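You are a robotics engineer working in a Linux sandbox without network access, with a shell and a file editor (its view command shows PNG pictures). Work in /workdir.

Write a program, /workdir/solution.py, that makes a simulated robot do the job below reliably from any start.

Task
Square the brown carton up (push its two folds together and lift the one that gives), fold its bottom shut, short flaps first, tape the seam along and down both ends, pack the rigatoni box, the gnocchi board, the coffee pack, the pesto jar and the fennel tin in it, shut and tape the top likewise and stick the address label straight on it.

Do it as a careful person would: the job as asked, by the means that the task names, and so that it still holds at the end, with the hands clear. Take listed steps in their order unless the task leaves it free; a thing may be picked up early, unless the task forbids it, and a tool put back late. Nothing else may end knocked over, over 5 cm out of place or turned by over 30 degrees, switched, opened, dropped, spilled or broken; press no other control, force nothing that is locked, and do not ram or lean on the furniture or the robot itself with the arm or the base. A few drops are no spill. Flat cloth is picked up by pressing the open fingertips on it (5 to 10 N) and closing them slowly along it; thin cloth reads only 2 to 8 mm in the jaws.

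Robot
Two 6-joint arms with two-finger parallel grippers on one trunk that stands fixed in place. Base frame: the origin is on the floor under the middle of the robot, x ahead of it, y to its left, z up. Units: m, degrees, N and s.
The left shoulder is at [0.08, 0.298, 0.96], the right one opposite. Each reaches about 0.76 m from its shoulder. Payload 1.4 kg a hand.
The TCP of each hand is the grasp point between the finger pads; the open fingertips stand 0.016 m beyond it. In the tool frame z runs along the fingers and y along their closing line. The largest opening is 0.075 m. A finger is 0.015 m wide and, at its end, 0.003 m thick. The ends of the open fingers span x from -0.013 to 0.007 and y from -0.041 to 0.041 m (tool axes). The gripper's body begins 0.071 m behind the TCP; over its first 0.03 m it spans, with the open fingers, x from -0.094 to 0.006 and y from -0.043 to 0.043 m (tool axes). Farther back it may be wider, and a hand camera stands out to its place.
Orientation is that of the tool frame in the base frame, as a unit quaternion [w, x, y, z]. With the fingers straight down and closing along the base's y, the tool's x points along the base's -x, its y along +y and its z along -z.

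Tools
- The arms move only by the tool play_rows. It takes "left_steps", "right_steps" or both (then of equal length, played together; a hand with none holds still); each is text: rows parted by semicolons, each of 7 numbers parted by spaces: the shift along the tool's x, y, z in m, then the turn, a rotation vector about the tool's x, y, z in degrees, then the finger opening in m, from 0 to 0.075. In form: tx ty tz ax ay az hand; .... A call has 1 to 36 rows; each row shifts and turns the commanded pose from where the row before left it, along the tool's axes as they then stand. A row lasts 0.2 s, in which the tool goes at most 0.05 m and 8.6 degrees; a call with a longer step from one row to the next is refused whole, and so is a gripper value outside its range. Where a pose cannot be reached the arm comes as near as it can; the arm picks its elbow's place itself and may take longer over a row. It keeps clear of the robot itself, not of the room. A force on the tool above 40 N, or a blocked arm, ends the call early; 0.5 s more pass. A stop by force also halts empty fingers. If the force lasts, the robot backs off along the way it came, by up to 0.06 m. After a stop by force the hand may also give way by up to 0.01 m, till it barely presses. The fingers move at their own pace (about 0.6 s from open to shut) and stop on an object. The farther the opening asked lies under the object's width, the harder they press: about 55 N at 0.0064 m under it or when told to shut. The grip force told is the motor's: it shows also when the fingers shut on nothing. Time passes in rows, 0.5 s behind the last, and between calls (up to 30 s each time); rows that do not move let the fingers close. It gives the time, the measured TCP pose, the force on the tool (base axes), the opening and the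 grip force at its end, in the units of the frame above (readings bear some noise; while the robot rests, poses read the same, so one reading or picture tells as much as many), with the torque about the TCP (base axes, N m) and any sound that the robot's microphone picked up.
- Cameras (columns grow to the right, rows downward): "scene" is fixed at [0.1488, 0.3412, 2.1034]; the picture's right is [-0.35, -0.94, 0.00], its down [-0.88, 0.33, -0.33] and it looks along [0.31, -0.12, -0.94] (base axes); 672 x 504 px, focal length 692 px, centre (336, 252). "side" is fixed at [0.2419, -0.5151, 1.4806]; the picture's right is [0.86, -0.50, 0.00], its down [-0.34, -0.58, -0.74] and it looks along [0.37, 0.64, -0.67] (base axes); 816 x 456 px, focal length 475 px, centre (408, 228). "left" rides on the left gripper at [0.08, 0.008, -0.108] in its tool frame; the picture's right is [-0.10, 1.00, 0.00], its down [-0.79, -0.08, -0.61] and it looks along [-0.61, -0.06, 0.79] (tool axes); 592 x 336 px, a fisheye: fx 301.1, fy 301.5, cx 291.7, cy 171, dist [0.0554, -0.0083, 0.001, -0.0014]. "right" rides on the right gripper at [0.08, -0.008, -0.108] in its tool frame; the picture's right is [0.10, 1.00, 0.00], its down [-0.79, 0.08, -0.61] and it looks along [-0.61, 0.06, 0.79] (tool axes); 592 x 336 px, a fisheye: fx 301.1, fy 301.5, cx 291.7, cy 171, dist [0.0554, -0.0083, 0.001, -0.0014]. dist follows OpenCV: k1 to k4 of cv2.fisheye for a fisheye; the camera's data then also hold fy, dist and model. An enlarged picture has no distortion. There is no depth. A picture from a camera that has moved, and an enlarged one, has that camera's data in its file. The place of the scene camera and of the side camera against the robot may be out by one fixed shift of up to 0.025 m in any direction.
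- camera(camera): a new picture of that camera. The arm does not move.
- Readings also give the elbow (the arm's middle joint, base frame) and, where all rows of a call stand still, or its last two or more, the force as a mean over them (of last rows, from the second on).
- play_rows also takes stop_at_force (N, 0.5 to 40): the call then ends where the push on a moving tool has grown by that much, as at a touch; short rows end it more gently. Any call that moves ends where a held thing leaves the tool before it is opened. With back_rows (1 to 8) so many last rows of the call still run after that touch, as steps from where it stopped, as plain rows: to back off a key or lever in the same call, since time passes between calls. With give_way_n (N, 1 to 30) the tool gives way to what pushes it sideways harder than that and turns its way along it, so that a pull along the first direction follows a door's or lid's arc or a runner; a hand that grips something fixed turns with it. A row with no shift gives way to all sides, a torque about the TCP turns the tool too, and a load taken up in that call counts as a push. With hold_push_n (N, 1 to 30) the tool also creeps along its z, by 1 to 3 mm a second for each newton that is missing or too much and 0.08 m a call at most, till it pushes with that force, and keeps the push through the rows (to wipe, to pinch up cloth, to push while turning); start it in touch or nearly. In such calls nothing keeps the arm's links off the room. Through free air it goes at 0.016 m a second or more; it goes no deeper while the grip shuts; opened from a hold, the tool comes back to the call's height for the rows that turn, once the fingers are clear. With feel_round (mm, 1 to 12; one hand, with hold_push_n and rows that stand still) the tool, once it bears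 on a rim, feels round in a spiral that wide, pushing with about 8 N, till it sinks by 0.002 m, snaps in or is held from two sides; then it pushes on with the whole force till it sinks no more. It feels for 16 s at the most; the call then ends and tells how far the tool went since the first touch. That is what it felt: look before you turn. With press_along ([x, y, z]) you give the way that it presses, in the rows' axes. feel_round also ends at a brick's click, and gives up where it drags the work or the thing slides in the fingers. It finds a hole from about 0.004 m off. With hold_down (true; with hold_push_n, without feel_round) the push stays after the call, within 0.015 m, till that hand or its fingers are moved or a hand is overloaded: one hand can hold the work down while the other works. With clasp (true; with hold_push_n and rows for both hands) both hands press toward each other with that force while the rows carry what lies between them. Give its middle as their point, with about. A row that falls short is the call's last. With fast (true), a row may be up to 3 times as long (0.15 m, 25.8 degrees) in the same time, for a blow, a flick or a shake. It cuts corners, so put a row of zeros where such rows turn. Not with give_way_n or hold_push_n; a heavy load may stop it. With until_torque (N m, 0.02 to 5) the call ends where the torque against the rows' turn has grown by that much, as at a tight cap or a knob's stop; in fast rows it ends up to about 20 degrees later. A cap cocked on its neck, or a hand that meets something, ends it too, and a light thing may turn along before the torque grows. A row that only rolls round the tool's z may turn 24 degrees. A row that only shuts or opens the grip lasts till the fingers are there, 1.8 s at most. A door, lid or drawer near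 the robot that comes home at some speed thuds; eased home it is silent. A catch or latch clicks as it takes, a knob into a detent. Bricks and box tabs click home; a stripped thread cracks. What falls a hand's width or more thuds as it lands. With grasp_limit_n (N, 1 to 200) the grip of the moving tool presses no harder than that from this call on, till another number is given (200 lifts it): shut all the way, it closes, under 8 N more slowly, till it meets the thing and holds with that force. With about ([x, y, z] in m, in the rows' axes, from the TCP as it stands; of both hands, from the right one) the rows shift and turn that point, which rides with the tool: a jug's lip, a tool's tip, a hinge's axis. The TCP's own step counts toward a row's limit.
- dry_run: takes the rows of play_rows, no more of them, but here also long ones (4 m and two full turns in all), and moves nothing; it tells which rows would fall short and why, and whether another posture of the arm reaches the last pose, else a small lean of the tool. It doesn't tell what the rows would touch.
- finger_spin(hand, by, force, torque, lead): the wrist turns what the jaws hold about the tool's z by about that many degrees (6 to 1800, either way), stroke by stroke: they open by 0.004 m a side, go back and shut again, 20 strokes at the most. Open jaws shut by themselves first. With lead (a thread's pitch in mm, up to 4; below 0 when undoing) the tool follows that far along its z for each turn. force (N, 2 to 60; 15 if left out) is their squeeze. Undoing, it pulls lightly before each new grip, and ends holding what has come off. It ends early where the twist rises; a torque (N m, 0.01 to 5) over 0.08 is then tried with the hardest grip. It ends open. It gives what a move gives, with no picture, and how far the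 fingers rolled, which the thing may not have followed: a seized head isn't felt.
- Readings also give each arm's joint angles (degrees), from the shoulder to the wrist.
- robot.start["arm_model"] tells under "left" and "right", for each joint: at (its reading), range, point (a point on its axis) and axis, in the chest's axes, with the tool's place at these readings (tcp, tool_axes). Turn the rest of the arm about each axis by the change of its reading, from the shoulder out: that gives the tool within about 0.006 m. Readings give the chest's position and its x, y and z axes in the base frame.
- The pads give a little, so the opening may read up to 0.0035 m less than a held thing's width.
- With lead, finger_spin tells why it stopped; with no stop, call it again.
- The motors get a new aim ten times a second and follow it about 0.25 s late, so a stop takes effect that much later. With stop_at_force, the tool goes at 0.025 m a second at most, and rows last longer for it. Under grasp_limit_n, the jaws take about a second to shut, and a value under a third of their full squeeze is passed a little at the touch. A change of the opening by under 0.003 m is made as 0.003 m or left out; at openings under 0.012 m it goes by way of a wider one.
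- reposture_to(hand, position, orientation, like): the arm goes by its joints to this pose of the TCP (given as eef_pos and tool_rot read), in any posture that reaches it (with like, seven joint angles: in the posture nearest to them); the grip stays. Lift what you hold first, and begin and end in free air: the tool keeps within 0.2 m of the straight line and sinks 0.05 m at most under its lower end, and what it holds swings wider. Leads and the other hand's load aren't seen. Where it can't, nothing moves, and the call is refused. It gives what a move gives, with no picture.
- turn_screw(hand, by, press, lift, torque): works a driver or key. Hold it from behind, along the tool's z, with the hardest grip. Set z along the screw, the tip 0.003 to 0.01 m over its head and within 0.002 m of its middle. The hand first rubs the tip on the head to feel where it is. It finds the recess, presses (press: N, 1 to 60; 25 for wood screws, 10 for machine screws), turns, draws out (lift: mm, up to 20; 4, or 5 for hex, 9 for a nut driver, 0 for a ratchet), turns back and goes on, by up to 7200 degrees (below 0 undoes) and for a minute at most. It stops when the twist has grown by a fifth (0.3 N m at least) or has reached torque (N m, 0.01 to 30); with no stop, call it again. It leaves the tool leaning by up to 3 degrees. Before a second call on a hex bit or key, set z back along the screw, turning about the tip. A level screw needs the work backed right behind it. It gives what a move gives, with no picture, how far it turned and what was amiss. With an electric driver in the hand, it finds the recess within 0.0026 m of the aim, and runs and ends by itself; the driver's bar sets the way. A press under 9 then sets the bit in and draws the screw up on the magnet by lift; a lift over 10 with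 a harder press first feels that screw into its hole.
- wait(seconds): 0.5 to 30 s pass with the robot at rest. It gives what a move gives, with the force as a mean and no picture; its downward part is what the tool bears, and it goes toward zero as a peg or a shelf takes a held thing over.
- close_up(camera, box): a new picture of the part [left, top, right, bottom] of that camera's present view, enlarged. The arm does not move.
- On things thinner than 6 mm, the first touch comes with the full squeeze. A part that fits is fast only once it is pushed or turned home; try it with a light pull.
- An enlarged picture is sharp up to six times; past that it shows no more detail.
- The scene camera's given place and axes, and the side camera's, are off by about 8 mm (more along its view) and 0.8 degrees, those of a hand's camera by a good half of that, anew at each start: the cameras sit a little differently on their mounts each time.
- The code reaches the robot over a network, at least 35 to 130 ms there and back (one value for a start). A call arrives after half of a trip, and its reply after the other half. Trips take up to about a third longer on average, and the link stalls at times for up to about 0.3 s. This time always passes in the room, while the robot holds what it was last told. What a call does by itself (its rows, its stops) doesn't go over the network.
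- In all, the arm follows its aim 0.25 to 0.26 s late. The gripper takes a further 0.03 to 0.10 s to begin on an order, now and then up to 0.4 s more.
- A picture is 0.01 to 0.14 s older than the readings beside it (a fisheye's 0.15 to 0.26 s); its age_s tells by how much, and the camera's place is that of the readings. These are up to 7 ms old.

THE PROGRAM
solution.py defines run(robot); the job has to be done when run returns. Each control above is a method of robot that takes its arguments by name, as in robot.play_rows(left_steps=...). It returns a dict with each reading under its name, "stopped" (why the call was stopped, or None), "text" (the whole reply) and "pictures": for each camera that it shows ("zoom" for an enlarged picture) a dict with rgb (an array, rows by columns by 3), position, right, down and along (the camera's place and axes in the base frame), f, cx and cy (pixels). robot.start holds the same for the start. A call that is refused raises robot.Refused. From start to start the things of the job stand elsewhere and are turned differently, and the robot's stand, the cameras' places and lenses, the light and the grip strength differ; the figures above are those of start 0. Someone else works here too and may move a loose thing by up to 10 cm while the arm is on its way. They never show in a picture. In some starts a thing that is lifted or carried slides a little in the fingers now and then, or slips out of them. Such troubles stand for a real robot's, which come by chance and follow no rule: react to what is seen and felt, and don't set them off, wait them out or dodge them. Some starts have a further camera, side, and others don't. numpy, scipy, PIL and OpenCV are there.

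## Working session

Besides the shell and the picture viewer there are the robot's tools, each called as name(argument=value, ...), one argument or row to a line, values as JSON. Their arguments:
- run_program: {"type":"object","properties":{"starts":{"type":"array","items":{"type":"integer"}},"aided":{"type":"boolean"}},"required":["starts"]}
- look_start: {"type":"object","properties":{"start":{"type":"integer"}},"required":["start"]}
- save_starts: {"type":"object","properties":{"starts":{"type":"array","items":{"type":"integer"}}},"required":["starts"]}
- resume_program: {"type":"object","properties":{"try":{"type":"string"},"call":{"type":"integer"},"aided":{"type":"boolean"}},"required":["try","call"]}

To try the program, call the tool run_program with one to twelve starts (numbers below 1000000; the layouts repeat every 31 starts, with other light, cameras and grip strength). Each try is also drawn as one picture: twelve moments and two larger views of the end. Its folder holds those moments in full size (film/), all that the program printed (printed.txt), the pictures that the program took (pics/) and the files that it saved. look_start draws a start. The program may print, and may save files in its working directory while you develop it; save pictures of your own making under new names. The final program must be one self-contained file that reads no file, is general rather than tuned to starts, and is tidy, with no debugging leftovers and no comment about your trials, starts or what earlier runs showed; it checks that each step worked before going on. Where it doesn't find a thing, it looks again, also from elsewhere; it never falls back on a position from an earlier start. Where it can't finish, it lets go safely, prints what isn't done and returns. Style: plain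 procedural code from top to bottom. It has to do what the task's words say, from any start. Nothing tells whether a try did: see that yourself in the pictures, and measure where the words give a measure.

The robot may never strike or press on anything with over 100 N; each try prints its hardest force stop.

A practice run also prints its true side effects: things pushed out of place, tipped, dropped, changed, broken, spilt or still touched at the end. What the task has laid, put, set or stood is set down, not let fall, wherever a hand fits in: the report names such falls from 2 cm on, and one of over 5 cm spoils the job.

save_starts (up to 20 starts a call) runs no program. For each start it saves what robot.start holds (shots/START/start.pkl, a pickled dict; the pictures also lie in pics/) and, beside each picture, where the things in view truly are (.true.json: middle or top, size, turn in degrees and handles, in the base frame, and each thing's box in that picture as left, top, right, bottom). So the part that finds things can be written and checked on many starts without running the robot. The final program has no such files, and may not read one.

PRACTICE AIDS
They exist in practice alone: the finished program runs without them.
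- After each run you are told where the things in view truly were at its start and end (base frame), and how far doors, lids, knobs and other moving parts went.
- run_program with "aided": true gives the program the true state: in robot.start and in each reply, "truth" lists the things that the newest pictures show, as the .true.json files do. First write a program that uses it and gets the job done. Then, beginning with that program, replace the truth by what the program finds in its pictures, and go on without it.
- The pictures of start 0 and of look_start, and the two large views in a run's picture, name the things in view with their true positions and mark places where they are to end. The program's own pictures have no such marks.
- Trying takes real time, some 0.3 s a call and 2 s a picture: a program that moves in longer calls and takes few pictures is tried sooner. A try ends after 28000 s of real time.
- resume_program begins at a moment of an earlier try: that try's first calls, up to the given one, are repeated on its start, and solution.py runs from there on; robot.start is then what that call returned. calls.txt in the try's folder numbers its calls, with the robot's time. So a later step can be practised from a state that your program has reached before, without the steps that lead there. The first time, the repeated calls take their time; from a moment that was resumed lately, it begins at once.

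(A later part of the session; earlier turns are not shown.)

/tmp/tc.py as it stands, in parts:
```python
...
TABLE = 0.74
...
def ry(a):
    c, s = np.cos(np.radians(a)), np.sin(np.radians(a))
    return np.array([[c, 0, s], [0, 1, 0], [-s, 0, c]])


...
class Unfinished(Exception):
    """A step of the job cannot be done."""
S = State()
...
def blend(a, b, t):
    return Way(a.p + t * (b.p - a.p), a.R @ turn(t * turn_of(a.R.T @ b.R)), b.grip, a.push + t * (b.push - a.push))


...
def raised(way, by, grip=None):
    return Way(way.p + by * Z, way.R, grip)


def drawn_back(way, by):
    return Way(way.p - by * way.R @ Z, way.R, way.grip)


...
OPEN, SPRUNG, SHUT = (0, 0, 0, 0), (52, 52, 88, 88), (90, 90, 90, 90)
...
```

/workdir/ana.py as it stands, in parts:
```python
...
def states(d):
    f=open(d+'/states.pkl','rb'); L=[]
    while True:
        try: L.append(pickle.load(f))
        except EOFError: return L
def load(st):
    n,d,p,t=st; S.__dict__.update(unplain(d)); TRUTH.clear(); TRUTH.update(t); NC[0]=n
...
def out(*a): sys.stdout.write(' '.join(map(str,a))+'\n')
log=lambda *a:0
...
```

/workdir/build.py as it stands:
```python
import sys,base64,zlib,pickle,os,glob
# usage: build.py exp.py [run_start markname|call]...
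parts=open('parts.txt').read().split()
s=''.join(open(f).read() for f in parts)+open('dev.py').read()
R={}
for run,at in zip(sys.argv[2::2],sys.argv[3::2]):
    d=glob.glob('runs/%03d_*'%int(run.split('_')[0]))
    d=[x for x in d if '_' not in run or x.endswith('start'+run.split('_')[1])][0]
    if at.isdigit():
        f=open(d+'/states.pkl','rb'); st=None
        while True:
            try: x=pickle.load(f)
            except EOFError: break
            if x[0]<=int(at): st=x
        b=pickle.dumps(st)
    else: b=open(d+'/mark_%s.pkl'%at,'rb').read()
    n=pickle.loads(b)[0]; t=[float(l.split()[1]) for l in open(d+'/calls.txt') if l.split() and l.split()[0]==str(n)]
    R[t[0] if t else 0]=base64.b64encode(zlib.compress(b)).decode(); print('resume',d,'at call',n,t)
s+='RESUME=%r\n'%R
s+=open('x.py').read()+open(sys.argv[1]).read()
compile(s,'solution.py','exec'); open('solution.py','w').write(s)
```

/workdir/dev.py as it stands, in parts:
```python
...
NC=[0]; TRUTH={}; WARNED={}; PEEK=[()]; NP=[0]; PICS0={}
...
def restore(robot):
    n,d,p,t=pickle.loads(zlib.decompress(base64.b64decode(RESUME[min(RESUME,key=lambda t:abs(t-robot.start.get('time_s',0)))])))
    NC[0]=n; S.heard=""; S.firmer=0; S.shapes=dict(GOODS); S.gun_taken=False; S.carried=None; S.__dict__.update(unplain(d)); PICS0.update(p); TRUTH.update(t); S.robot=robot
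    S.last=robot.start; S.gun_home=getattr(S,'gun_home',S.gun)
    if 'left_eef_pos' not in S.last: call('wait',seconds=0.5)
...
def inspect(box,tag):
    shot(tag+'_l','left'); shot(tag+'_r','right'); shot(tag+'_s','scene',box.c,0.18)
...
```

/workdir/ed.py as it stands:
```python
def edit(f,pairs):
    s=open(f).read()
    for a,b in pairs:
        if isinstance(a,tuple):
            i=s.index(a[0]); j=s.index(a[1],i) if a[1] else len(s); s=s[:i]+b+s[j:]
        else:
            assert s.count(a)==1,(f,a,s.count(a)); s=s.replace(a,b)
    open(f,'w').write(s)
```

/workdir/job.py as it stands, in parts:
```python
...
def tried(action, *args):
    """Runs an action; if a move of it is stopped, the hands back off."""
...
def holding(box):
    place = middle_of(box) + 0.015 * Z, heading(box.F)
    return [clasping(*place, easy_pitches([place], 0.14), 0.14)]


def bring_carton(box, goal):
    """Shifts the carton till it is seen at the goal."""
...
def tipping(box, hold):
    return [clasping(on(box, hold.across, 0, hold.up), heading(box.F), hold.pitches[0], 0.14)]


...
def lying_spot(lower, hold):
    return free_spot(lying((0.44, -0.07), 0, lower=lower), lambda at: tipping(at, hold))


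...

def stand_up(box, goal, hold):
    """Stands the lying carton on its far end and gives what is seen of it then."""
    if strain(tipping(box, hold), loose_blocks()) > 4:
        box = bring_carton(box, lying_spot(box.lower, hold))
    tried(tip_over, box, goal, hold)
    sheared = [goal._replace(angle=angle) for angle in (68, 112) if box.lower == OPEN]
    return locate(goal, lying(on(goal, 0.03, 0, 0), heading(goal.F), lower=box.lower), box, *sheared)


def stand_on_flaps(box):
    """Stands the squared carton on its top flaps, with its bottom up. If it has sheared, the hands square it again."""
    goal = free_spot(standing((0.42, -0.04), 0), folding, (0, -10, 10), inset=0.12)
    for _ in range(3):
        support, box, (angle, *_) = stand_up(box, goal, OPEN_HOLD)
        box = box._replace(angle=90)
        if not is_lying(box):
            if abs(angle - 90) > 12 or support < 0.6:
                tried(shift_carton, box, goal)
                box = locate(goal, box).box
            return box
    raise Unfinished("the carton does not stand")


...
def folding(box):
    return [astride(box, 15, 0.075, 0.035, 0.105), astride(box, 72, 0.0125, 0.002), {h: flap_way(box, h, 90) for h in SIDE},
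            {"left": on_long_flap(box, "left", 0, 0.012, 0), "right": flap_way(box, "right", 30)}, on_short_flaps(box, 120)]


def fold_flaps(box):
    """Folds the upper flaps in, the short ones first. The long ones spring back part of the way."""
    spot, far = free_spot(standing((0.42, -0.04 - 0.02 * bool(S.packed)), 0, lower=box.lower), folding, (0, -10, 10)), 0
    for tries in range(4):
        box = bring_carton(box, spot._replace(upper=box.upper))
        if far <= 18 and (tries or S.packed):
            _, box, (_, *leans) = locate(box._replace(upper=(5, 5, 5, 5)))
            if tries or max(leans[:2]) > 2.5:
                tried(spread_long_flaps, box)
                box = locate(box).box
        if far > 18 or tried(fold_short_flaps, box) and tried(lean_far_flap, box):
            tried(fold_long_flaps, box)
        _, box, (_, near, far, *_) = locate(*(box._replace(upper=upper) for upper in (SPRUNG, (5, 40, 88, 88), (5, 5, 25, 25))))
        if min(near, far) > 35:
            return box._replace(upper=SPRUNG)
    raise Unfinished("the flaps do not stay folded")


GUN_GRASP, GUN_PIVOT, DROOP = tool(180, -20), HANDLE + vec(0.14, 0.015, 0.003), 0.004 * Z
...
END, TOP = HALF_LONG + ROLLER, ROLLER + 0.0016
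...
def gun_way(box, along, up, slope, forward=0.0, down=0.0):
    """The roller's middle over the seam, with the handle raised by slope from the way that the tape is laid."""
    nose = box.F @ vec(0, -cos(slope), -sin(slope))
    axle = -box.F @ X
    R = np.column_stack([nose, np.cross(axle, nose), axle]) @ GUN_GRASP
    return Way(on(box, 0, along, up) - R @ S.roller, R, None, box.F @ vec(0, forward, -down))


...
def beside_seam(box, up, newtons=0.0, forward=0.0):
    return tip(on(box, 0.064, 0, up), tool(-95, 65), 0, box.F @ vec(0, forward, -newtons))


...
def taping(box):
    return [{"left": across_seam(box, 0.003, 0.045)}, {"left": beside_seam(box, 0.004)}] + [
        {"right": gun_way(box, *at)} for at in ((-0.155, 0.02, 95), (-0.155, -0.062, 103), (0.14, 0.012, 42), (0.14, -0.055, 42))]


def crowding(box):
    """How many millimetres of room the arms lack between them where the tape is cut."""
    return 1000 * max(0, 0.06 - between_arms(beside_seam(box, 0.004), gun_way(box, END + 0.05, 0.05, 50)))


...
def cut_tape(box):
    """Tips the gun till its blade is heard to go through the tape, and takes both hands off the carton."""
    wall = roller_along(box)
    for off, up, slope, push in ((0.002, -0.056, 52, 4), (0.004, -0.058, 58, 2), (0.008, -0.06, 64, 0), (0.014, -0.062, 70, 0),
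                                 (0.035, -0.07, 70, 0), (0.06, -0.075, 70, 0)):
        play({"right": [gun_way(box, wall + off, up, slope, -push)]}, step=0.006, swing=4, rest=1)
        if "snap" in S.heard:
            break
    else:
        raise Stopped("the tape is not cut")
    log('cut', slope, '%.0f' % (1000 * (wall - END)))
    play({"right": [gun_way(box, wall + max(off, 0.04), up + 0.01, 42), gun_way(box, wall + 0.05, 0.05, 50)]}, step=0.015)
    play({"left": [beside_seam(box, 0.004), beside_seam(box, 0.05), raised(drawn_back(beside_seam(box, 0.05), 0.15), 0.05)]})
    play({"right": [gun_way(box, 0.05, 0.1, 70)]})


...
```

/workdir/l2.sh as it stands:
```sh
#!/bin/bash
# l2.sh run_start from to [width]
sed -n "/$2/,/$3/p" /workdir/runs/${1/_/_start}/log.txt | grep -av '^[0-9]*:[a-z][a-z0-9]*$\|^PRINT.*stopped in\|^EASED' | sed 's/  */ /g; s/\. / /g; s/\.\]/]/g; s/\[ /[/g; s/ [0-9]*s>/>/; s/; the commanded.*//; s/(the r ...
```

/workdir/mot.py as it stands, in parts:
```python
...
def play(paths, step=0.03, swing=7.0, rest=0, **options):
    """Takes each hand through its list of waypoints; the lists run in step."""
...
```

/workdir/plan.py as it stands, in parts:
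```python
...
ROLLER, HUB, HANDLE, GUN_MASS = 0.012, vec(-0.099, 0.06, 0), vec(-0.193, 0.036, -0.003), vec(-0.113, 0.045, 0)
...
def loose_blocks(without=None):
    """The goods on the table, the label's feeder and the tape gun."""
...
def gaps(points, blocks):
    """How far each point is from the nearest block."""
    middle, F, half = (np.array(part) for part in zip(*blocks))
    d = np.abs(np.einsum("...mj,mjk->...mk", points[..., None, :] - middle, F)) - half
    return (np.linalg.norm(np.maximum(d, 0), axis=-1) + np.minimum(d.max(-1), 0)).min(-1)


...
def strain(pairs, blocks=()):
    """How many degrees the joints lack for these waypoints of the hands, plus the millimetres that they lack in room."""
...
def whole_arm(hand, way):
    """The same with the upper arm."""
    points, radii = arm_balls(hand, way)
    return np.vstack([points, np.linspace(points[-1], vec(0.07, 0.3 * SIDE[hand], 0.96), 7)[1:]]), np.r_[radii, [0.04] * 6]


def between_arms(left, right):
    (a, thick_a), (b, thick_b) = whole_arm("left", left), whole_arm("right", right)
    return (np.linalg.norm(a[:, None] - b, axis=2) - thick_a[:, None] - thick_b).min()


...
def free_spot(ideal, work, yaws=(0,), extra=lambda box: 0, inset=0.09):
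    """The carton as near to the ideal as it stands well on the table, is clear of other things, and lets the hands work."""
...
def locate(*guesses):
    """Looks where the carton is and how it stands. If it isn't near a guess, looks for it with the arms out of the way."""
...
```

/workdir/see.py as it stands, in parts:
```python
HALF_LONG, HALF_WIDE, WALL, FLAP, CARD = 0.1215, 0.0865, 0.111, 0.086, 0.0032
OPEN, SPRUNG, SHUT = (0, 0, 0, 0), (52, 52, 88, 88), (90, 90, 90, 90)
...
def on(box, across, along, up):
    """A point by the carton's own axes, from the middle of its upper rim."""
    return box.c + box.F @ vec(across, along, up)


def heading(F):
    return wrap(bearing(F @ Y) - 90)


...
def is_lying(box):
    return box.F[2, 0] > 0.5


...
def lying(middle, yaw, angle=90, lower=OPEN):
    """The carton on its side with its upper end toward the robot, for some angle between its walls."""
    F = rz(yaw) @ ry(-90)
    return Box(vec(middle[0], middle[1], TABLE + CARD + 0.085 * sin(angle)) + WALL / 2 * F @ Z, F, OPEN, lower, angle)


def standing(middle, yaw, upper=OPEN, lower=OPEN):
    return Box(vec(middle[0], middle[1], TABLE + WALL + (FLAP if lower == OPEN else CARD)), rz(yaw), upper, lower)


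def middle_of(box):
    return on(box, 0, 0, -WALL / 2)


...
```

View /workdir/v/m.png

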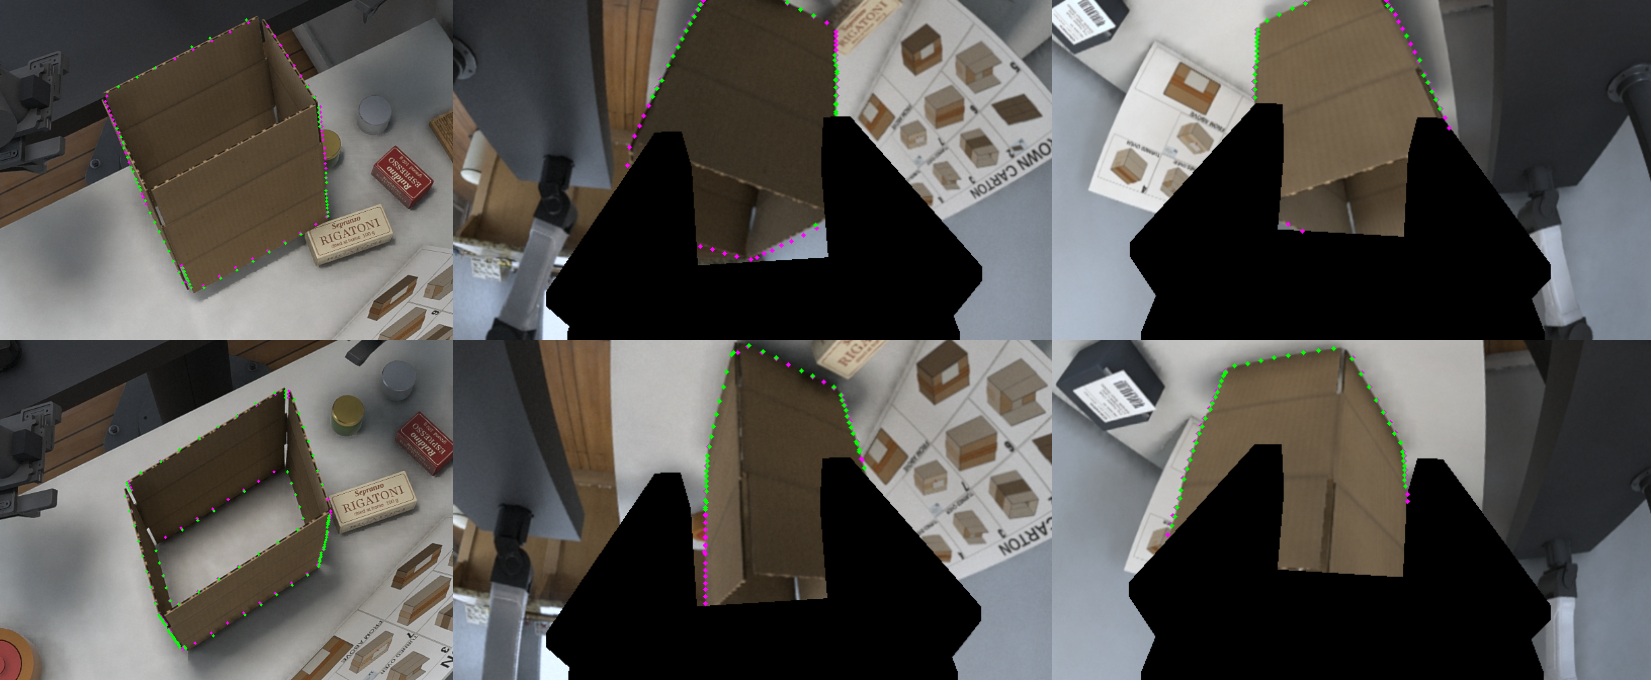

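```bash
cd /workdir; export OMP_NUM_THREADS=1 OPENBLAS_NUM_THREADS=1; cat > e.py <<'E'
from ed import edit
edit('see.py',[
('''def middle_of(box):''','''def leaning(box, angle):
    """The standing carton with its far side up on something."""
    foot, spin = on(box, -HALF_WIDE, 0, TABLE - box.c[2]), box.F @ ry(-angle) @ box.F.T
    return box._replace(c=foot + spin @ (box.c - foot), F=spin @ box.F)


def middle_of(box):'''),
])
edit('job.py',[
(('def stand_up(box, goal, hold):','def stand_on_flaps'),'''def stand_up(box, goal, hold):
    """Stands the lying carton on its far end and gives what is seen of it then. If it leans on something, it goes back to where it lay."""
    if strain(tipping(box, hold), loose_blocks()) > 4:
        box = bring_carton(box, lying_spot(box.lower, hold))
    tried(tip_over, box, goal, hold)
    for _ in range(3):
        sheared = [goal._replace(angle=angle) for angle in (68, 112) if box.lower == OPEN]
        fit = locate(goal, lying(on(goal, 0.03, 0, 0), heading(goal.F), lower=box.lower), box, *sheared, leaning(goal, 7), leaning(goal, 15))
        if is_lying(fit.box) or fit.box.F[2, 0] < 0.05:
            return fit
        goal = standing(middle_of(box), heading(box.F), lower=box.lower)
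        tried(shift_carton, fit.box, goal)
    raise Unfinished("the carton leans on something")


def lack_ahead(box):
    """How many millimetres of room are lacking beyond the far side, where the carton's lower end swings in."""
    swept = [(across, along, TABLE + 0.01 - box.c[2]) for across in (0.11, 0.135) for along in np.linspace(-HALF_LONG, HALF_LONG, 15)]
    return 1000 * max(0, 0.012 - gaps(box.c + swept @ box.F.T, loose_blocks()).min())


'''),
('''folding, (0, -10, 10), inset=0.12)''','''folding, (0, -10, 10), lack_ahead, 0.12)'''),
])
E
python3 e.py; cat > a1.py <<'E'
exec(open('ana.py').read())
import glob,time
for d in sorted(glob.glob('runs/07[456]_*'))[int(sys.argv[1])::2]:
    try: load(pickle.load(open(d+'/mark_s1.pkl','rb')))
    except Exception: continue
    f=lambda g:'%.0f,%.0f/%.0f(%.0f %.0f)'%(*g.c[:2]*100,heading(g.F),lack_ahead(g),strain(folding(g),loose_blocks()))
    g=free_spot(standing((0.42, -0.04), 0), folding, (0, -10, 10), inset=0.12)
    if lack_ahead(g)>0:
        t=time.time(); h=free_spot(standing((0.42, -0.04), 0), folding, (0, -10, 10),lack_ahead, inset=0.12); out(d[-3:],f(g),f(h),'%.1f'%(time.time()-t), S.edge)
E
python3 a1.py 0 > o0.txt & python3 a1.py 1 > o1.txt; wait; cat o0.txt o1.txt; cat f4.py h2.py g3.py; cat x.py | head -40
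```

```text
101 42,-7/0(10 0) 42,-8/0(0 0) 1.3 0.22000000000000014
119 37,-3/0(22 0) 42,-10/0(0 0) 1.3 0.22500000000000014
121 42,-4/0(12 0) 41,-5/0(0 0) 1.5 0.21500000000000014
123 42,-4/0(19 0) 40,-4/0(0 0) 1.4 0.22000000000000014
t97 42,-4/0(22 0) 38,-4/0(0 0) 1.4 0.21500000000000014
def main(robot):
    PEEK[0]=("hang","hooked","pinch","taken","label0","label1","label2","label3","half","down")
    whole(robot)
def main(robot):
    restore(robot); PEEK[0]=("half","down")
    m,F,_=S.around[0]; box=standing(m[:2],heading(F),SPRUNG,OPEN); log(box.c)
    tape_bottom(box)
def main(robot):
    global GUN_GRASP
    restore(robot); PEEK[0]=('dragged','laid'); S.focus=vec(0.5,-0.35,0.8)
    S.gun_grasp=GUN_GRASP
    std=GUN_GRASP; GUN_GRASP=OTHER_GUN_GRASPS[2]; d=doubt; globals()['doubt']=lambda *a:0; fetch_gun(); globals()['doubt']=d; real=S.gun_home; GUN_GRASP=std
    S.gun_home=Find(real.p+vec(-0.03,-0.01,0),125,1); tried(lay_gun_down); S.gun_home=real
    go_to_rest(); S.gun=find_gun(False)
    a=S.gun.p; b=a+vec(0.17,0.02,0)
    travel({"right": on_hub(a, 0.12)}); play({"right": [on_hub(a, 0.02)]})
    play({"right": [on_hub(a), on_hub(a, 0, 12), on_hub(b, 0, 12), on_hub(b)]}, step=0.012); peek('dragged',c=b)
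    play({"right": [on_hub(b, 0.15)]})
    return_gun(); shot('a','scene',S.gun.p,0.35)
    log('PHASE2',S.gun_taken)
    if S.gun_taken: return
    GUN_GRASP=OTHER_GUN_GRASPS[1]
    globals()['doubt']=lambda *a:0; ok=tried(fetch_gun); globals()['doubt']=d; GUN_GRASP=std
    S.gun_home=Find(real.p+vec(0.03,-0.06,0),-50,1)
    if ok: tried(lay_gun_down)
    S.gun_home=real; go_to_rest(); shot('b','scene',S.gun.p,0.35)
    return_gun(); shot('c','scene',S.gun.p,0.35)
```

```bash
cd /workdir; export OMP_NUM_THREADS=1 OPENBLAS_NUM_THREADS=1; cat > a1.py <<'E'
exec(open('ana.py').read())
import glob,time
for d in sorted(glob.glob('runs/07[456]_*'))[int(sys.argv[1])::2]:
    try: load(pickle.load(open(d+'/mark_s6.pkl','rb')))
    except Exception: continue
    f=lambda g:'%.0f,%.0f/%.0f(%.0f %.0f)'%(*g.c[:2]*100,heading(g.F),lack_ahead(g),strain(folding(g),loose_blocks()))
    I=standing((0.42, -0.06), 0,lower=SHUT)
    g=free_spot(I, folding, (0, -10, 10))
    if lack_ahead(g)>0:
        t=time.time(); h=free_spot(I, folding, (0, -10, 10),lack_ahead); out(d[-3:],f(g),f(h),'%.1f'%(time.time()-t), S.edge)
E
python3 a1.py 0 > o0.txt & python3 a1.py 1 > o1.txt; wait; cat o0.txt o1.txt; grep -n "def restore" -A22 dev.py x.py;  grep -n "def whole" -A12 dev.py x.py; sed -n '85,106p' runs/076_start119/calls.txt | cut -c1-60 | paste -sd' '
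```

```text
123 42,-6/0(19 0) 40,-7/0(0 0) 0.9 0.22000000000000014
dev.py:59:def restore(robot):
dev.py-60-    n,d,p,t=pickle.loads(zlib.decompress(base64.b64decode(RESUME[min(RESUME,key=lambda t:abs(t-robot.start.get('time_s',0)))])))
dev.py-61-    NC[0]=n; S.heard=""; S.firmer=0; S.shapes=dict(GOODS); S.gun_taken=False; S.carried=None; S.__dict__.update(unplain(d)); PICS0.update(p); TRUTH.update(t); S.robot=robot
dev.py-62-    S.last=robot.start; S.gun_home=getattr(S,'gun_home',S.gun)
dev.py-63-    if 'left_eef_pos' not in S.last: call('wait',seconds=0.5)
dev.py-64-def truly(name):
dev.py-65-    t=TRUTH.get(name); return t and t['call']>NC[0]-3 and Find(gauge(t['centre']),t['yaw']+bearing(S.gauge[0]@X),t['tilt'])
dev.py-66-def versus(name,at,odd=0):
dev.py-67-    t=truly(name)
dev.py-68-    if odd and at.score>1.42 and (not t or np.linalg.norm((at.p-t.p)[:2])<0.008): return ''
dev.py-69-    return '%s %.2f'%(name[:3],at.score)+(' e%s %.0f'%(((at.p-t.p)[:2]*1000).round(0),wrap(2*(at.yaw-t.yaw))/2) if t else '')
dev.py-70-def inspect(box,tag):
dev.py-71-    shot(tag+'_l','left'); shot(tag+'_r','right'); shot(tag+'_s','scene',box.c,0.18)
dev.py-72-def angles():
dev.py-73-    return ' '.join('%s=%.0f'%(''.join(w[0] for w in n.split()[2:]),t['now']) for n,t in sorted(TRUTH.items()) if 'now' in t and t['call']>NC[0]-4 and (abs(t['now'])>1.5) and not n.endswith(('left wall','back wall')))
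dev.py-74-_eased=eased
dev.py-75-def eased(hand,p,R,spare=3.0):
dev.py-76-    p1,R1=_eased(hand,p,R,spare); d=np.linalg.norm(turn_of(R1@R.T)); e=np.linalg.norm(p1+R1@S.point[hand]-p-R@S.point[hand])*1000
dev.py-77-    if d+e>8 and d+e>WARNED.get((hand,NC[0]),(0,))[0]: WARNED[hand,NC[0]]=(d+e,'%s %s %s %.0fdeg %.0fmm'%([f.name for f in traceback.extract_stack() if f.name not in('play','command','eased','travel','swing_path','guide','<genexpr>','<dictcomp>')][-1],p.round(2),solve_arm(hand,p,R)[0].round(0),d,e))
dev.py-78-    return p1,R1
dev.py-79-def peek(n,always=0,c=None,half=0.36):
dev.py-80-    NP[0]+=1
dev.py-81-    if always or PEEK[0] is None or n in PEEK[0]:
85 143.6 s camera 86 143.7 s camera 87 148.4 s play_rows 88 149.8 s play_rows 89 152.2 s play_rows 90 156.0 s play_rows 91 157.3 s play_rows 92 158.9 s play_rows 93 160.3 s play_rows 94 163.5 s play_rows 95 163.5 s close_up 96 163.6 s camera 97 163.7 s camera 98 167.0 s play_rows 99 168.6 s play_rows 100 170.9 s play_rows 101 175.7 s play_rows 102 175.8 s close_up 103 178.0 s play_rows 104 179.6 s play_rows 105 180.9 s play_rows 106 184.1 s play_rows
```

```bash
cd /workdir; export OMP_NUM_THREADS=1 OPENBLAS_NUM_THREADS=1; cat > e.py <<'E'
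from ed import edit
edit('job.py',[
('''0, lower=box.lower), folding, (0, -10, 10)), 0''','''0, lower=box.lower), folding, (0, -10, 10), lack_ahead), 0'''),
])
E
python3 e.py; cat > h3.py <<'E'
def main(robot):
    restore(robot); PEEK[0]=("hang","shifted")
    if NC[0]>100:
        real=tip_over, lack_ahead
        globals().update(tip_over=lambda *a:0, lack_ahead=lambda b:0)
        box=stand_on_flaps(lying((0.439,-0.099),1))
        globals().update(tip_over=real[0], lack_ahead=real[1])
    else:
        box=stand_on_flaps(S.box)
    box=fold_flaps(box); inspect(box,'end')
E
python3 build.py h3.py 076_119 105 076_119 s1
```

```text
resume runs/076_start119 at call 105 [180.9]
resume runs/076_start119 at call 86 [143.7]
```

resume_program(
  try="076_start119",
  call=105,
)

```text
start 119: the program ran to its end; ended at 284 s after 59 calls; force stops 0; side effects: none; picture: runs/077_start119/film.png
truly, at the start (base frame, m): brown carton middle [0.356, -0.133, 0.742], turned -74.0 degrees; rigatoni box middle [0.506, 0.095, 0.761], turned 82.0 degrees; brown carton inside top [0.309, -0.147, 0.828], turned -74.0 degrees; gnocchi board middle [0.457, 0.339, 0.748], turned 0.0 degrees; coffee pack middle [0.462, 0.222, 0.76], turned -164.0 degrees; pesto jar middle [0.365, 0.134, 0.766], turned -124.0 degrees; fennel tin middle [0.348, 0.237, 0.76], turned -154.0 degrees; address label middle [0.698, -0.339, 0.815], turned -104.0 degrees; brown carton left bottom flap middle [0.255, -0.126, 0.749], turned to 0.0 degrees (shut 90.0, open 0.0); brown carton left wall middle [0.347, -0.099, 0.749], turned to 2.0 degrees (shut 90.0, open 0.0); brown carton front bottom flap middle [0.262, -0.16, 0.742], turned to 0.0 degrees (shut 90.0, open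 0.0); brown carton left top flap middle [0.438, -0.072, 0.749], turned to 0.0 degrees (shut 90.0, open 0.0); brown carton front top flap middle [0.451, -0.105, 0.742], turned to 0.0 degrees (shut 90.0, open 0.0); brown carton back bottom flap middle [0.309, -0.323, 0.752], turned to 0.0 degrees (shut 90.0, open 0.0); brown carton back wall middle [0.404, -0.296, 0.752], turned to 178.0 degrees (shut 90.0, open 0.0); brown carton right bottom flap middle [0.323, -0.356, 0.745], turned to -0.0 degrees (shut 90.0, open 0.0)
truly, at the end (base frame, m): brown carton middle [0.35, -0.113, 0.881], turned -92.0 degrees; rigatoni box middle [0.506, 0.098, 0.761], turned 81.0 degrees; brown carton inside top [0.437, -0.116, 0.931], turned -92.0 degrees; gnocchi board middle [0.457, 0.339, 0.748], turned 0.0 degrees; coffee pack middle [0.462, 0.222, 0.76], turned -164.0 degrees; pesto jar middle [0.365, 0.134, 0.766], turned -124.0 degrees; fennel tin middle [0.348, 0.237, 0.76], turned -154.0 degrees; address label middle [0.698, -0.339, 0.815], turned -104.0 degrees; brown carton right bottom flap middle [0.434, -0.196, 0.935], turned to 87.8 degrees (shut 90.0, open 0.0); brown carton left bottom flap middle [0.439, -0.038, 0.935], turned to 87.8 degrees (shut 90.0, open 0.0); brown carton right wall middle [0.433, -0.239, 0.881], turned to 89.5 degrees (shut 90.0, open 0.0); brown carton left wall middle [0.441, 0.005, 0.881], turned to 89.5 degrees (shut 90.0, open 0.0); brown carton front bottom flap middle [0.384, -0.115, 0.963], turned to 52.4 degrees (shut 90.0, open 0.0); brown carton back bottom flap middle [0.489, -0.119, 0.963], turned to 52.8 degrees (shut 90.0, open 0.0); brown carton right top flap middle [0.433, -0.239, 0.787], turned to -0.1 degrees (shut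 90.0, open 0.0); brown carton left top flap middle [0.441, 0.004, 0.787], turned to 1.3 degrees (shut 90.0, open 0.0)
truly, parts that move: brown carton left bottom flap turns from 90 (shut) to 0 (open) degrees: 0 at the start, 0 to 116.3 on the way, 87.8 at the end; brown carton left wall turns from 90 (shut) to 0 (open) degrees: 2 at the start, 2 to 135 on the way, 89.5 at the end; brown carton front bottom flap turns from 90 (shut) to 0 (open) degrees: 0 at the start, -0.7 to 90.3 on the way, 52.4 at the end; brown carton left top flap turns from 90 (shut) to 0 (open) degrees: 0 at the start, 0 to 2.6 on the way, 1.3 at the end; brown carton front top flap turns from 90 (shut) to 0 (open) degrees: 0 at the start, 0 to 1.2 on the way, 1.2 at the end; brown carton back bottom flap turns from 90 (shut) to 0 (open) degrees: 0 at the start, -0.9 to 90.3 on the way, 52.8 at the end; brown carton back wall turns from 90 (shut) to 0 (open) degrees: 178 at the start, 45 to 178 on the way, 90.5 at the end; brown carton right bottom flap turns from 90 (shut) to 0 (open) degrees: -0 at the start, -0 to 118.1 on the way, 87.8 at the end
```

resume_program(
  try="076_start119",
  call=86,
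)

```text
start 119: the program ran to its end; ended at 264 s after 67 calls; force stops 0; side effects: none; picture: runs/078_start119/film.png
truly, at the start (base frame, m): brown carton middle [0.356, -0.133, 0.742], turned -74.0 degrees; rigatoni box middle [0.506, 0.095, 0.761], turned 82.0 degrees; brown carton inside top [0.309, -0.147, 0.828], turned -74.0 degrees; gnocchi board middle [0.457, 0.339, 0.748], turned 0.0 degrees; coffee pack middle [0.462, 0.222, 0.76], turned -164.0 degrees; pesto jar middle [0.365, 0.134, 0.766], turned -124.0 degrees; fennel tin middle [0.348, 0.237, 0.76], turned -154.0 degrees; address label middle [0.698, -0.339, 0.815], turned -104.0 degrees; brown carton left bottom flap middle [0.255, -0.126, 0.749], turned to 0.0 degrees (shut 90.0, open 0.0); brown carton left wall middle [0.347, -0.099, 0.749], turned to 2.0 degrees (shut 90.0, open 0.0); brown carton front bottom flap middle [0.262, -0.16, 0.742], turned to 0.0 degrees (shut 90.0, open 0.0); brown carton left top flap middle [0.438, -0.072, 0.749], turned to 0.0 degrees (shut 90.0, open 0.0); brown carton front top flap middle [0.451, -0.105, 0.742], turned to 0.0 degrees (shut 90.0, open 0.0); brown carton back bottom flap middle [0.309, -0.323, 0.752], turned to 0.0 degrees (shut 90.0, open 0.0); brown carton back wall middle [0.404, -0.296, 0.752], turned to 178.0 degrees (shut 90.0, open 0.0); brown carton right bottom flap middle [0.323, -0.356, 0.745], turned to -0.0 degrees (shut 90.0, open 0.0)
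truly, at the end (base frame, m): brown carton middle [0.32, -0.118, 0.881], turned -90.0 degrees; rigatoni box middle [0.506, 0.095, 0.761], turned 82.0 degrees; brown carton inside top [0.406, -0.118, 0.931], turned -90.0 degrees; gnocchi board middle [0.457, 0.339, 0.748], turned 0.0 degrees; coffee pack middle [0.462, 0.222, 0.76], turned -164.0 degrees; pesto jar middle [0.365, 0.134, 0.766], turned -124.0 degrees; fennel tin middle [0.348, 0.237, 0.76], turned -154.0 degrees; address label middle [0.698, -0.339, 0.815], turned -104.0 degrees; brown carton right bottom flap middle [0.407, -0.197, 0.935], turned to 87.8 degrees (shut 90.0, open 0.0); brown carton left bottom flap middle [0.406, -0.04, 0.935], turned to 87.7 degrees (shut 90.0, open 0.0); brown carton right wall middle [0.406, -0.24, 0.881], turned to 89.6 degrees (shut 90.0, open 0.0); brown carton left wall middle [0.407, 0.003, 0.881], turned to 89.6 degrees (shut 90.0, open 0.0); brown carton front bottom flap middle [0.354, -0.118, 0.963], turned to 52.4 degrees (shut 90.0, open 0.0); brown carton back bottom flap middle [0.459, -0.119, 0.963], turned to 52.8 degrees (shut 90.0, open 0.0); brown carton right top flap middle [0.406, -0.24, 0.787], turned to -0.1 degrees (shut 90.0, open 0.0); brown carton left top flap middle [0.407, 0.002, 0.787], turned to 1.3 degrees (shut 90.0, open 0.0)
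truly, parts that move: brown carton left bottom flap turns from 90 (shut) to 0 (open) degrees: 0 at the start, 0 to 117.3 on the way, 87.7 at the end; brown carton left wall turns from 90 (shut) to 0 (open) degrees: 2 at the start, 2 to 135 on the way, 89.6 at the end; brown carton front bottom flap turns from 90 (shut) to 0 (open) degrees: 0 at the start, -2.1 to 90.3 on the way, 52.4 at the end; brown carton left top flap turns from 90 (shut) to 0 (open) degrees: 0 at the start, 0 to 2.6 on the way, 1.3 at the end; brown carton front top flap turns from 90 (shut) to 0 (open) degrees: 0 at the start, 0 to 0.8 on the way, 0.8 at the end; brown carton back bottom flap turns from 90 (shut) to 0 (open) degrees: 0 at the start, -2.5 to 90.3 on the way, 52.8 at the end; brown carton back wall turns from 90 (shut) to 0 (open) degrees: 178 at the start, 45 to 178 on the way, 90.4 at the end; brown carton right bottom flap turns from 90 (shut) to 0 (open) degrees: -0 at the start, -0 to 118.2 on the way, 87.8 at the end
```

```bash
cd /workdir; ./l2.sh 077_119 'L1' END 300; ./l2.sh 078_119 'L9' END 300; for s in 117 121 127 120; do echo "== $s"; grep -a -B3 -A1 'limit at\|did not get down\|not in the jaws' runs/076_start$s/log.txt | grep -av '^PRINT.*stopped in\|:STOP' | cut -c1-70 | paste -sd'|'; done; grep -ah 'leant' runs/076_*/log.txt | sed 's/!! [0-9]* //' | sort | uniq -c | sort -rn | head -8; grep -ac 'leant' runs/076_*/log.txt | paste -sd' ' | sed 's/runs.076_start//g; s/.log.txt//g'
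```

```text
L109 36,-3/2 s0.86 off [-24 -1]|L121 44,-10/2 s0.88|L161 44,-11/-1 s0.88 [51 52]|END 164 282.5
L98 44,-10/1 s0.95|L110 41,-10/1 s0.87|L150 41,-11/-1 s0.86 [50 52]|END 153 262.8
== 117
<s0 55 76s>|room 129 71 [0.04  0.08  2.947] 0.05|L64 36,-3/-2 s0.88 a2|!! 66 stopped in row 6 (left hand): the force on the tool passed its l|L78 36,-3/-2 s0.88 a2
== 121
<s0 52 66s>|room 17 32 [  0.      0.02  -13.662] 0.05|low 0.003|!! 58 stopped in row 7 (right hand): the force on the tool passed its |L70 40,-3/27 s0.89 a2|--|l cof 1.3/2/0|seek cof 1.44|r cof 1.2/-1/3|PRINT 368 Stopped: the coffee pack is not in the jaws|cof 1.40 |--|r gno 1.3/2/0|in [-0. -2.  0.]|l rig 1.4/6/-2|!! 429 stopped in row 3 (left hand): the force on the tool passed its |l rig 1.4/3/-3
== 127
l fen 0.7/-15/1|r fen 1.6/5/-3|in [ 0.  2. 20.]|PRINT 399 Stopped: the fennel tin did not get down into the carton|r fen 1.6/9/-5
== 120
in [ 0. -1.  1.]|l rig 1.6/-3/0|r rig 1.1/17/1|PRINT 287 Stopped: the rigatoni box is not in the jaws|r rig 1.3/-0/0
      2 the left upper arm leant on something, up to 7 N
117:0 118:0 119:0 120:0 121:0 122:0 123:2 127:0 131:0 134:0 143:0 146:0
```

```bash
cd /workdir; export OMP_NUM_THREADS=1 OPENBLAS_NUM_THREADS=1; grep -a -B8 -A2 'leant' runs/076_start123/log.txt | cut -c1-70 | paste -sd'|'; cat > a1.py <<'E'
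exec(open('ana.py').read())
import re
d='runs/076_start123'; ns=[int(l.split()[1]) for l in open(d+'/log.txt',errors='ignore') if 'leant' in l]
for st in states(d):
    if ns[0]-3<=st[0]<=ns[-1]+2:
        load(st); a,ra=whole_arm('left',S.cmd['left']); b,rb=whole_arm('right',S.cmd['right'])
        D=np.linalg.norm(a[:,None]-b,axis=2)-ra[:,None]-rb; w=S.cmd['right']
        hub=w.p+w.R@(S.roller+S.gun_grasp.T@HUB)
        out(st[0],S.cmd['left'].p.round(2),w.p.round(2),int(D.min()*1000),np.unravel_index(D.argmin(),D.shape),int(1000*(np.linalg.norm(a-hub,axis=1)-ra-0.055).min()),(np.linalg.norm(a-hub,axis=1)-ra).argmin())
load(pickle.load(open(d+'/mark_s7.pkl','rb'))); out(S.label,S.gun)
for xy in ((0.42,-0.12),(0.44,-0.1),(0.42,-0.08),(0.44,-0.06),(0.45,-0.04)):
    at=standing(xy,52,SPRUNG,SHUT); out(xy,int(crowding(at)),[int(strain([w],loose_blocks())) for w in taping(at)+holding(at)])
E
python3 a1.py | sed 's/np.int64//g'
```

```text
530:half|further 0.116|end [-3.  7. -5.]|over [ -4.  15. -15.]|far wall [-11.  -7. -13.]|546:down|!! 547 heard: snap|cut 52 -6|!! 548 the left upper arm leant on something, up to 7 N|!! 549 the left upper arm leant on something, up to 7 N|gun 1.51 1.08 4|gun 1.37 1.44 12
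545 [0.49 0.04 0.86] [0.26 0.14 0.96] 66 ((28), (7)) 73 14
547 [0.49 0.04 0.86] [0.28 0.12 0.97] 79 ((26), (7)) 64 14
548 [0.49 0.04 0.86] [0.24 0.15 1.07] 39 ((25), (3)) 50 22
549 [0.5  0.17 1.02] [0.24 0.15 1.07] 88 ((26), (3)) 124 25
550 [0.5  0.17 1.02] [0.38 0.03 1.15] 173 ((13), (1)) 129 9
Find(p=array([ 0.598, -0.212,  0.815]), yaw=np.float64(1.0000000000000053), score=1.7638120651245117) Find(p=array([ 0.472, -0.39 ,  0.792]), yaw=np.float64(15.0), score=1.4736895561218262)
(0.42, -0.12) 0 [0, 0, 0, 0, 0, 48, 9]
(0.44, -0.1) 0 [0, 0, 0, 0, 0, 23, 15]
(0.42, -0.08) 0 [0, 0, 0, 0, 0, 48, 10]
(0.44, -0.06) 0 [0, 0, 0, 0, 0, 23, 15]
(0.45, -0.04) 0 [0, 0, 0, 0, 0, 5, 9]
```

```bash
cd /workdir; export OMP_NUM_THREADS=1 OPENBLAS_NUM_THREADS=1; cat > a1.py <<'E'
exec(open('ana.py').read())
load(pickle.load(open('runs/076_start123/mark_turn1.pkl','rb'))); S.roller=-GUN_GRASP.T@(HANDLE+DROOP)
def gap(l,r):
    a,ra=whole_arm('left',l); g=np.array([r.p+r.R@(S.roller+GUN_GRASP.T@x) for x in (HANDLE-0.06*X,HUB)])
    return min(int(1000*between_arms(l,r)),int(1000*(np.linalg.norm(a[:,None]-g,axis=2)-ra[:,None]-[0.02,0.055]).min()))
for lower in (SHUT,OPEN):
  for xy in ((0.42,-0.12),(0.45,-0.11),(0.45,-0.04)):
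    b=standing(xy,52,SHUT,lower); low,high=gun_way(b,END+0.04,-0.046,42),gun_way(b,END+0.05,0.05,50)
    L=[beside_seam(b,0.004),beside_seam(b,0.05),raised(drawn_back(beside_seam(b,0.05),0.15),0.05)]
    Ls=[L[0],L[1],*[blend(L[1],L[2],t) for t in (0.33,0.66,1)]]
    out(xy,'now',gap(L[0],low),[gap(l,high) for l in Ls],'new',[gap(l,low) for l in Ls],[gap(L[2],blend(low,high,t)) for t in (0.5,1)])
E
python3 a1.py
```

```text
(0.42, -0.12) now 109 [79, 87, 83, 105, 126] new [109, 111, 104, 124, 144] [134, 126]
(0.45, -0.11) now 95 [68, 71, 83, 105, 125] new [95, 103, 104, 124, 131] [124, 125]
(0.45, -0.04) now 52 [32, 33, 49, 64, 89] new [52, 58, 67, 70, 72] [75, 89]
(0.42, -0.12) now 93 [74, 82, 83, 105, 126] new [93, 95, 104, 118, 127] [134, 126]
(0.45, -0.11) now 75 [64, 71, 83, 105, 126] new [75, 77, 91, 102, 117] [130, 126]
(0.45, -0.04) now 33 [37, 35, 55, 91, 105] new [33, 34, 43, 60, 73] [90, 105]
```

```bash
cd /workdir; export OMP_NUM_THREADS=1 OPENBLAS_NUM_THREADS=1; cat > e.py <<'E'
from ed import edit
edit('job.py',[
('''    play({"right": [gun_way(box, wall + max(off, 0.04), up + 0.01, 42), gun_way(box, wall + 0.05, 0.05, 50)]}, step=0.015)
    play({"left": [beside_seam(box, 0.004), beside_seam(box, 0.05), raised(drawn_back(beside_seam(box, 0.05), 0.15), 0.05)]})
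    play({"right": [gun_way(box, 0.05, 0.1, 70)]})
''','''    play({"right": [gun_way(box, wall + max(off, 0.04), up + 0.01, 42)]}, step=0.015)
    play({"left": [beside_seam(box, 0.004), beside_seam(box, 0.05), raised(drawn_back(beside_seam(box, 0.05), 0.15), 0.05)]})
    play({"right": [gun_way(box, wall + 0.05, 0.05, 50), gun_way(box, 0.05, 0.1, 70)]}, step=0.02)
'''),
])
E
python3 e.py; python3 dry.py f4.py 26 30 | cut -c1-200; mkdir -p bak12; cp kin.py mot.py see.py plan.py job.py pack.py bak12/; cat tidy.py; python3 tidy.py; wc solution.py; head -24 solution.py; grep -n '#\|log(\|peek\|mark(\|open(\|pickle\|truth\|TRUTH\|S\.box\|traceback' solution.py; awk 'length>150' solution.py | wc -l
```

```text
26 36,-16/8 36,-16/8 36,-16/8 44,-11/0 42,-11/0 42,-12/50 46,-11/0 44,-11/0 43,-17/0 42,-6/0 46,-12/50 45,-1/-15 | r:lean_far 28/0 r:fold_lon 24/0 r:tried 24/0 l:cut_tape 16/0 l:tried 16/0 55 45 [-0.0
30 45,-2/-18 45,-1/-18 44,-4/-18 44,-7/0 40,-4/0 40,-10/50 44,-8/0 44,-7/0 43,-17/0 40,-6/0 45,-4/54 49,4/-15 | l:break_cr 14/0 l:tried 20/0 l:swing_wa 18/0 l:cut_tape 20/0 105 53 [-0.02  0.02 18.  ] 
import re,ast,sys
HEAD='''"""Sets a carton up, tapes its bottom, packs five goods in it, tapes its top and labels it."""
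'''
s=HEAD+''.join(open(f).read() for f in open('parts.txt').read().split())
s='\n'.join(l for l in s.split('\n') if not re.match(r'\s*(log|peek|mark|inspect)\(|\s*S\.box = box',l))
s=re.sub(r'\n{4,}','\n\n\n',s).rstrip('\n')+'\n'
tree=ast.parse(s)
loads={n.id for n in ast.walk(tree) if isinstance(n,ast.Name) and isinstance(n.ctx,ast.Load)}
for n in tree.body:
    names=[n.name] if isinstance(n,(ast.FunctionDef,ast.ClassDef)) else [x.id for x in ast.walk(n) if isinstance(x,ast.Name) and isinstance(x.ctx,ast.Store)] if isinstance(n,ast.Assign) else []
    for k in names:
        if k not in loads and k!='run': print('unused',k)
    if isinstance(n,ast.FunctionDef):
        L={x.id for x in ast.walk(n) if isinstance(x,ast.Name) and isinstance(x.ctx,ast.Load)}
        W={x.id for x in ast.walk(n) if isinstance(x,ast.Name) and isinstance(x.ctx,ast.Store)}|{a.arg for a in ast.walk(n) if isinstance(a,ast.arg)}
        if W-L-{'_'}: print('unused in',n.name,W-L-{'_'})
A=[n for n in ast.walk(tree) if isinstance(n,ast.Attribute) and isinstance(n.value,ast.Name) and n.value.id=='S']
print('S unread',{n.attr for n in A if isinstance(n.ctx,ast.Store)}-{n.attr for n in A if isinstance(n.ctx,ast.Load)})
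import builtins
defined={x.id for x in ast.walk(tree) if isinstance(x,ast.Name) and isinstance(x.ctx,ast.Store)}|{x.name for x in ast.walk(tree) if isinstance(x,(ast.FunctionDef,ast.ClassDef,ast.ExceptHandler))}|{a.arg for a in ast.walk(tree) if isinstance(a,ast.arg)}|{(a.asname or a.name) for a in ast.walk(tree) if isinstance(a,ast.alias)}|set(dir(builtins))
print('undefined',loads-defined, 'lines',s.count('\n'),'longest',max(map(len,s.split('\n'))))
open(sys.argv[1] if len(sys.argv)>1 else 'solution.py','w').write(s)
S unread set()
undefined set() lines 2310 longest 159
  2310  15052 111817 solution.py
"""Sets a carton up, tapes its bottom, packs five goods in it, tapes its top and labels it."""
from collections import namedtuple
from contextlib import suppress

import cv2
import numpy as np
from scipy.spatial.transform import Rotation as Rot

TABLE = 0.74
SIDE = {"left": 1.0, "right": -1.0}
LIMITS = np.array([[-148, 173], [-88, 118], [2, 175], [-88, 88], [2, 178], [-118, 118]], float)
DOWN = np.diag([-1.0, 1.0, -1.0])
WRIST_TO_TCP = np.array([0.044, 0.0, 0.1664])
X, Y, Z = np.eye(3)


def vec(*a):
    return np.array(a, float)


def unit(v):
    v = np.asarray(v, float)
    return v / (np.linalg.norm(v) + 1e-12)

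606:    a, b, strength = edge_field(cv2.GaussianBlur(np.log(rgb + 15), (0, 0), 0.7))
639:    colours = np.log(rgb + 15)
695:    differs = (np.linalg.norm(np.log((inner + 10) / (outer + 10)), axis=1) > 0.3) | (brownness(inner) > brownness(outer) + 0.05)
729:    colours = np.log(sample(cv2.GaussianBlur(pic["rgb"], (0, 0), 1), project(pic, P)) + 10)
3
```

```bash
cd /workdir; python3 tidy.py; wc -l solution.py; md5sum solution.py; ls
```

```text
S unread set()
undefined set() lines 2310 longest 159
2310 solution.py
521cb352fd5e8481280f7e97385293a8  solution.py
a1.py
a2.py
a3.py
ana.py
bak1
bak10
bak11
bak12
bak2
bak3
bak4
bak5
bak6
bak7
bak8
bak9
box89.txt
build.py
cal.pkl
cal.py
cal2.pkl
cal2.py
cal3.py
cal4.py
col.py
dev.py
dry.py
dry2.py
e.py
e1.py
e10.py
e11.py
e12.py
e13.py
e14.py
e15.py
e16.py
e17.py
e18.py
e19.py
e2.py
e20.py
e21.py
e22.py
e23.py
e24.py
e25.py
e3.py
e4.py
e5.py
e6.py
e7.py
e8.py
e8b.py
e8c.py
e9.py
ed.py
f1.py
f2.py
f3.py
f4.py
f5.py
g1.py
g1d.py
g2.py
g3.py
g4.py
gen.py
h1.py
h2.py
h3.py
job.py
job_old.py
job_v2.py
job_v3.py
kin.py
l2.sh
lay.py
lg.sh
log.txt
mont.py
mot.py
o0.txt
o1.txt
pack.py
parts.txt
pics
plan.py
rs.sh
runs
see.py
sh.sh
shots
slot.py
solution.py
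start0
t.py
t1.py
t2.sh
tab.py
tcal.pkl
tcal.py
tidy.py
tp.py
tr.sh
tsnd.py
util.py
v
vcol.py
veye.py
veye2.py
veye3.py
veye4.py
vgood.py
vhid.py
vhov.py
vlat.py
vloc.py
vre.py
vsc.py
vsc2.py
vsc3.py
vset.py
vsur.py
vtape.py
x.py
```

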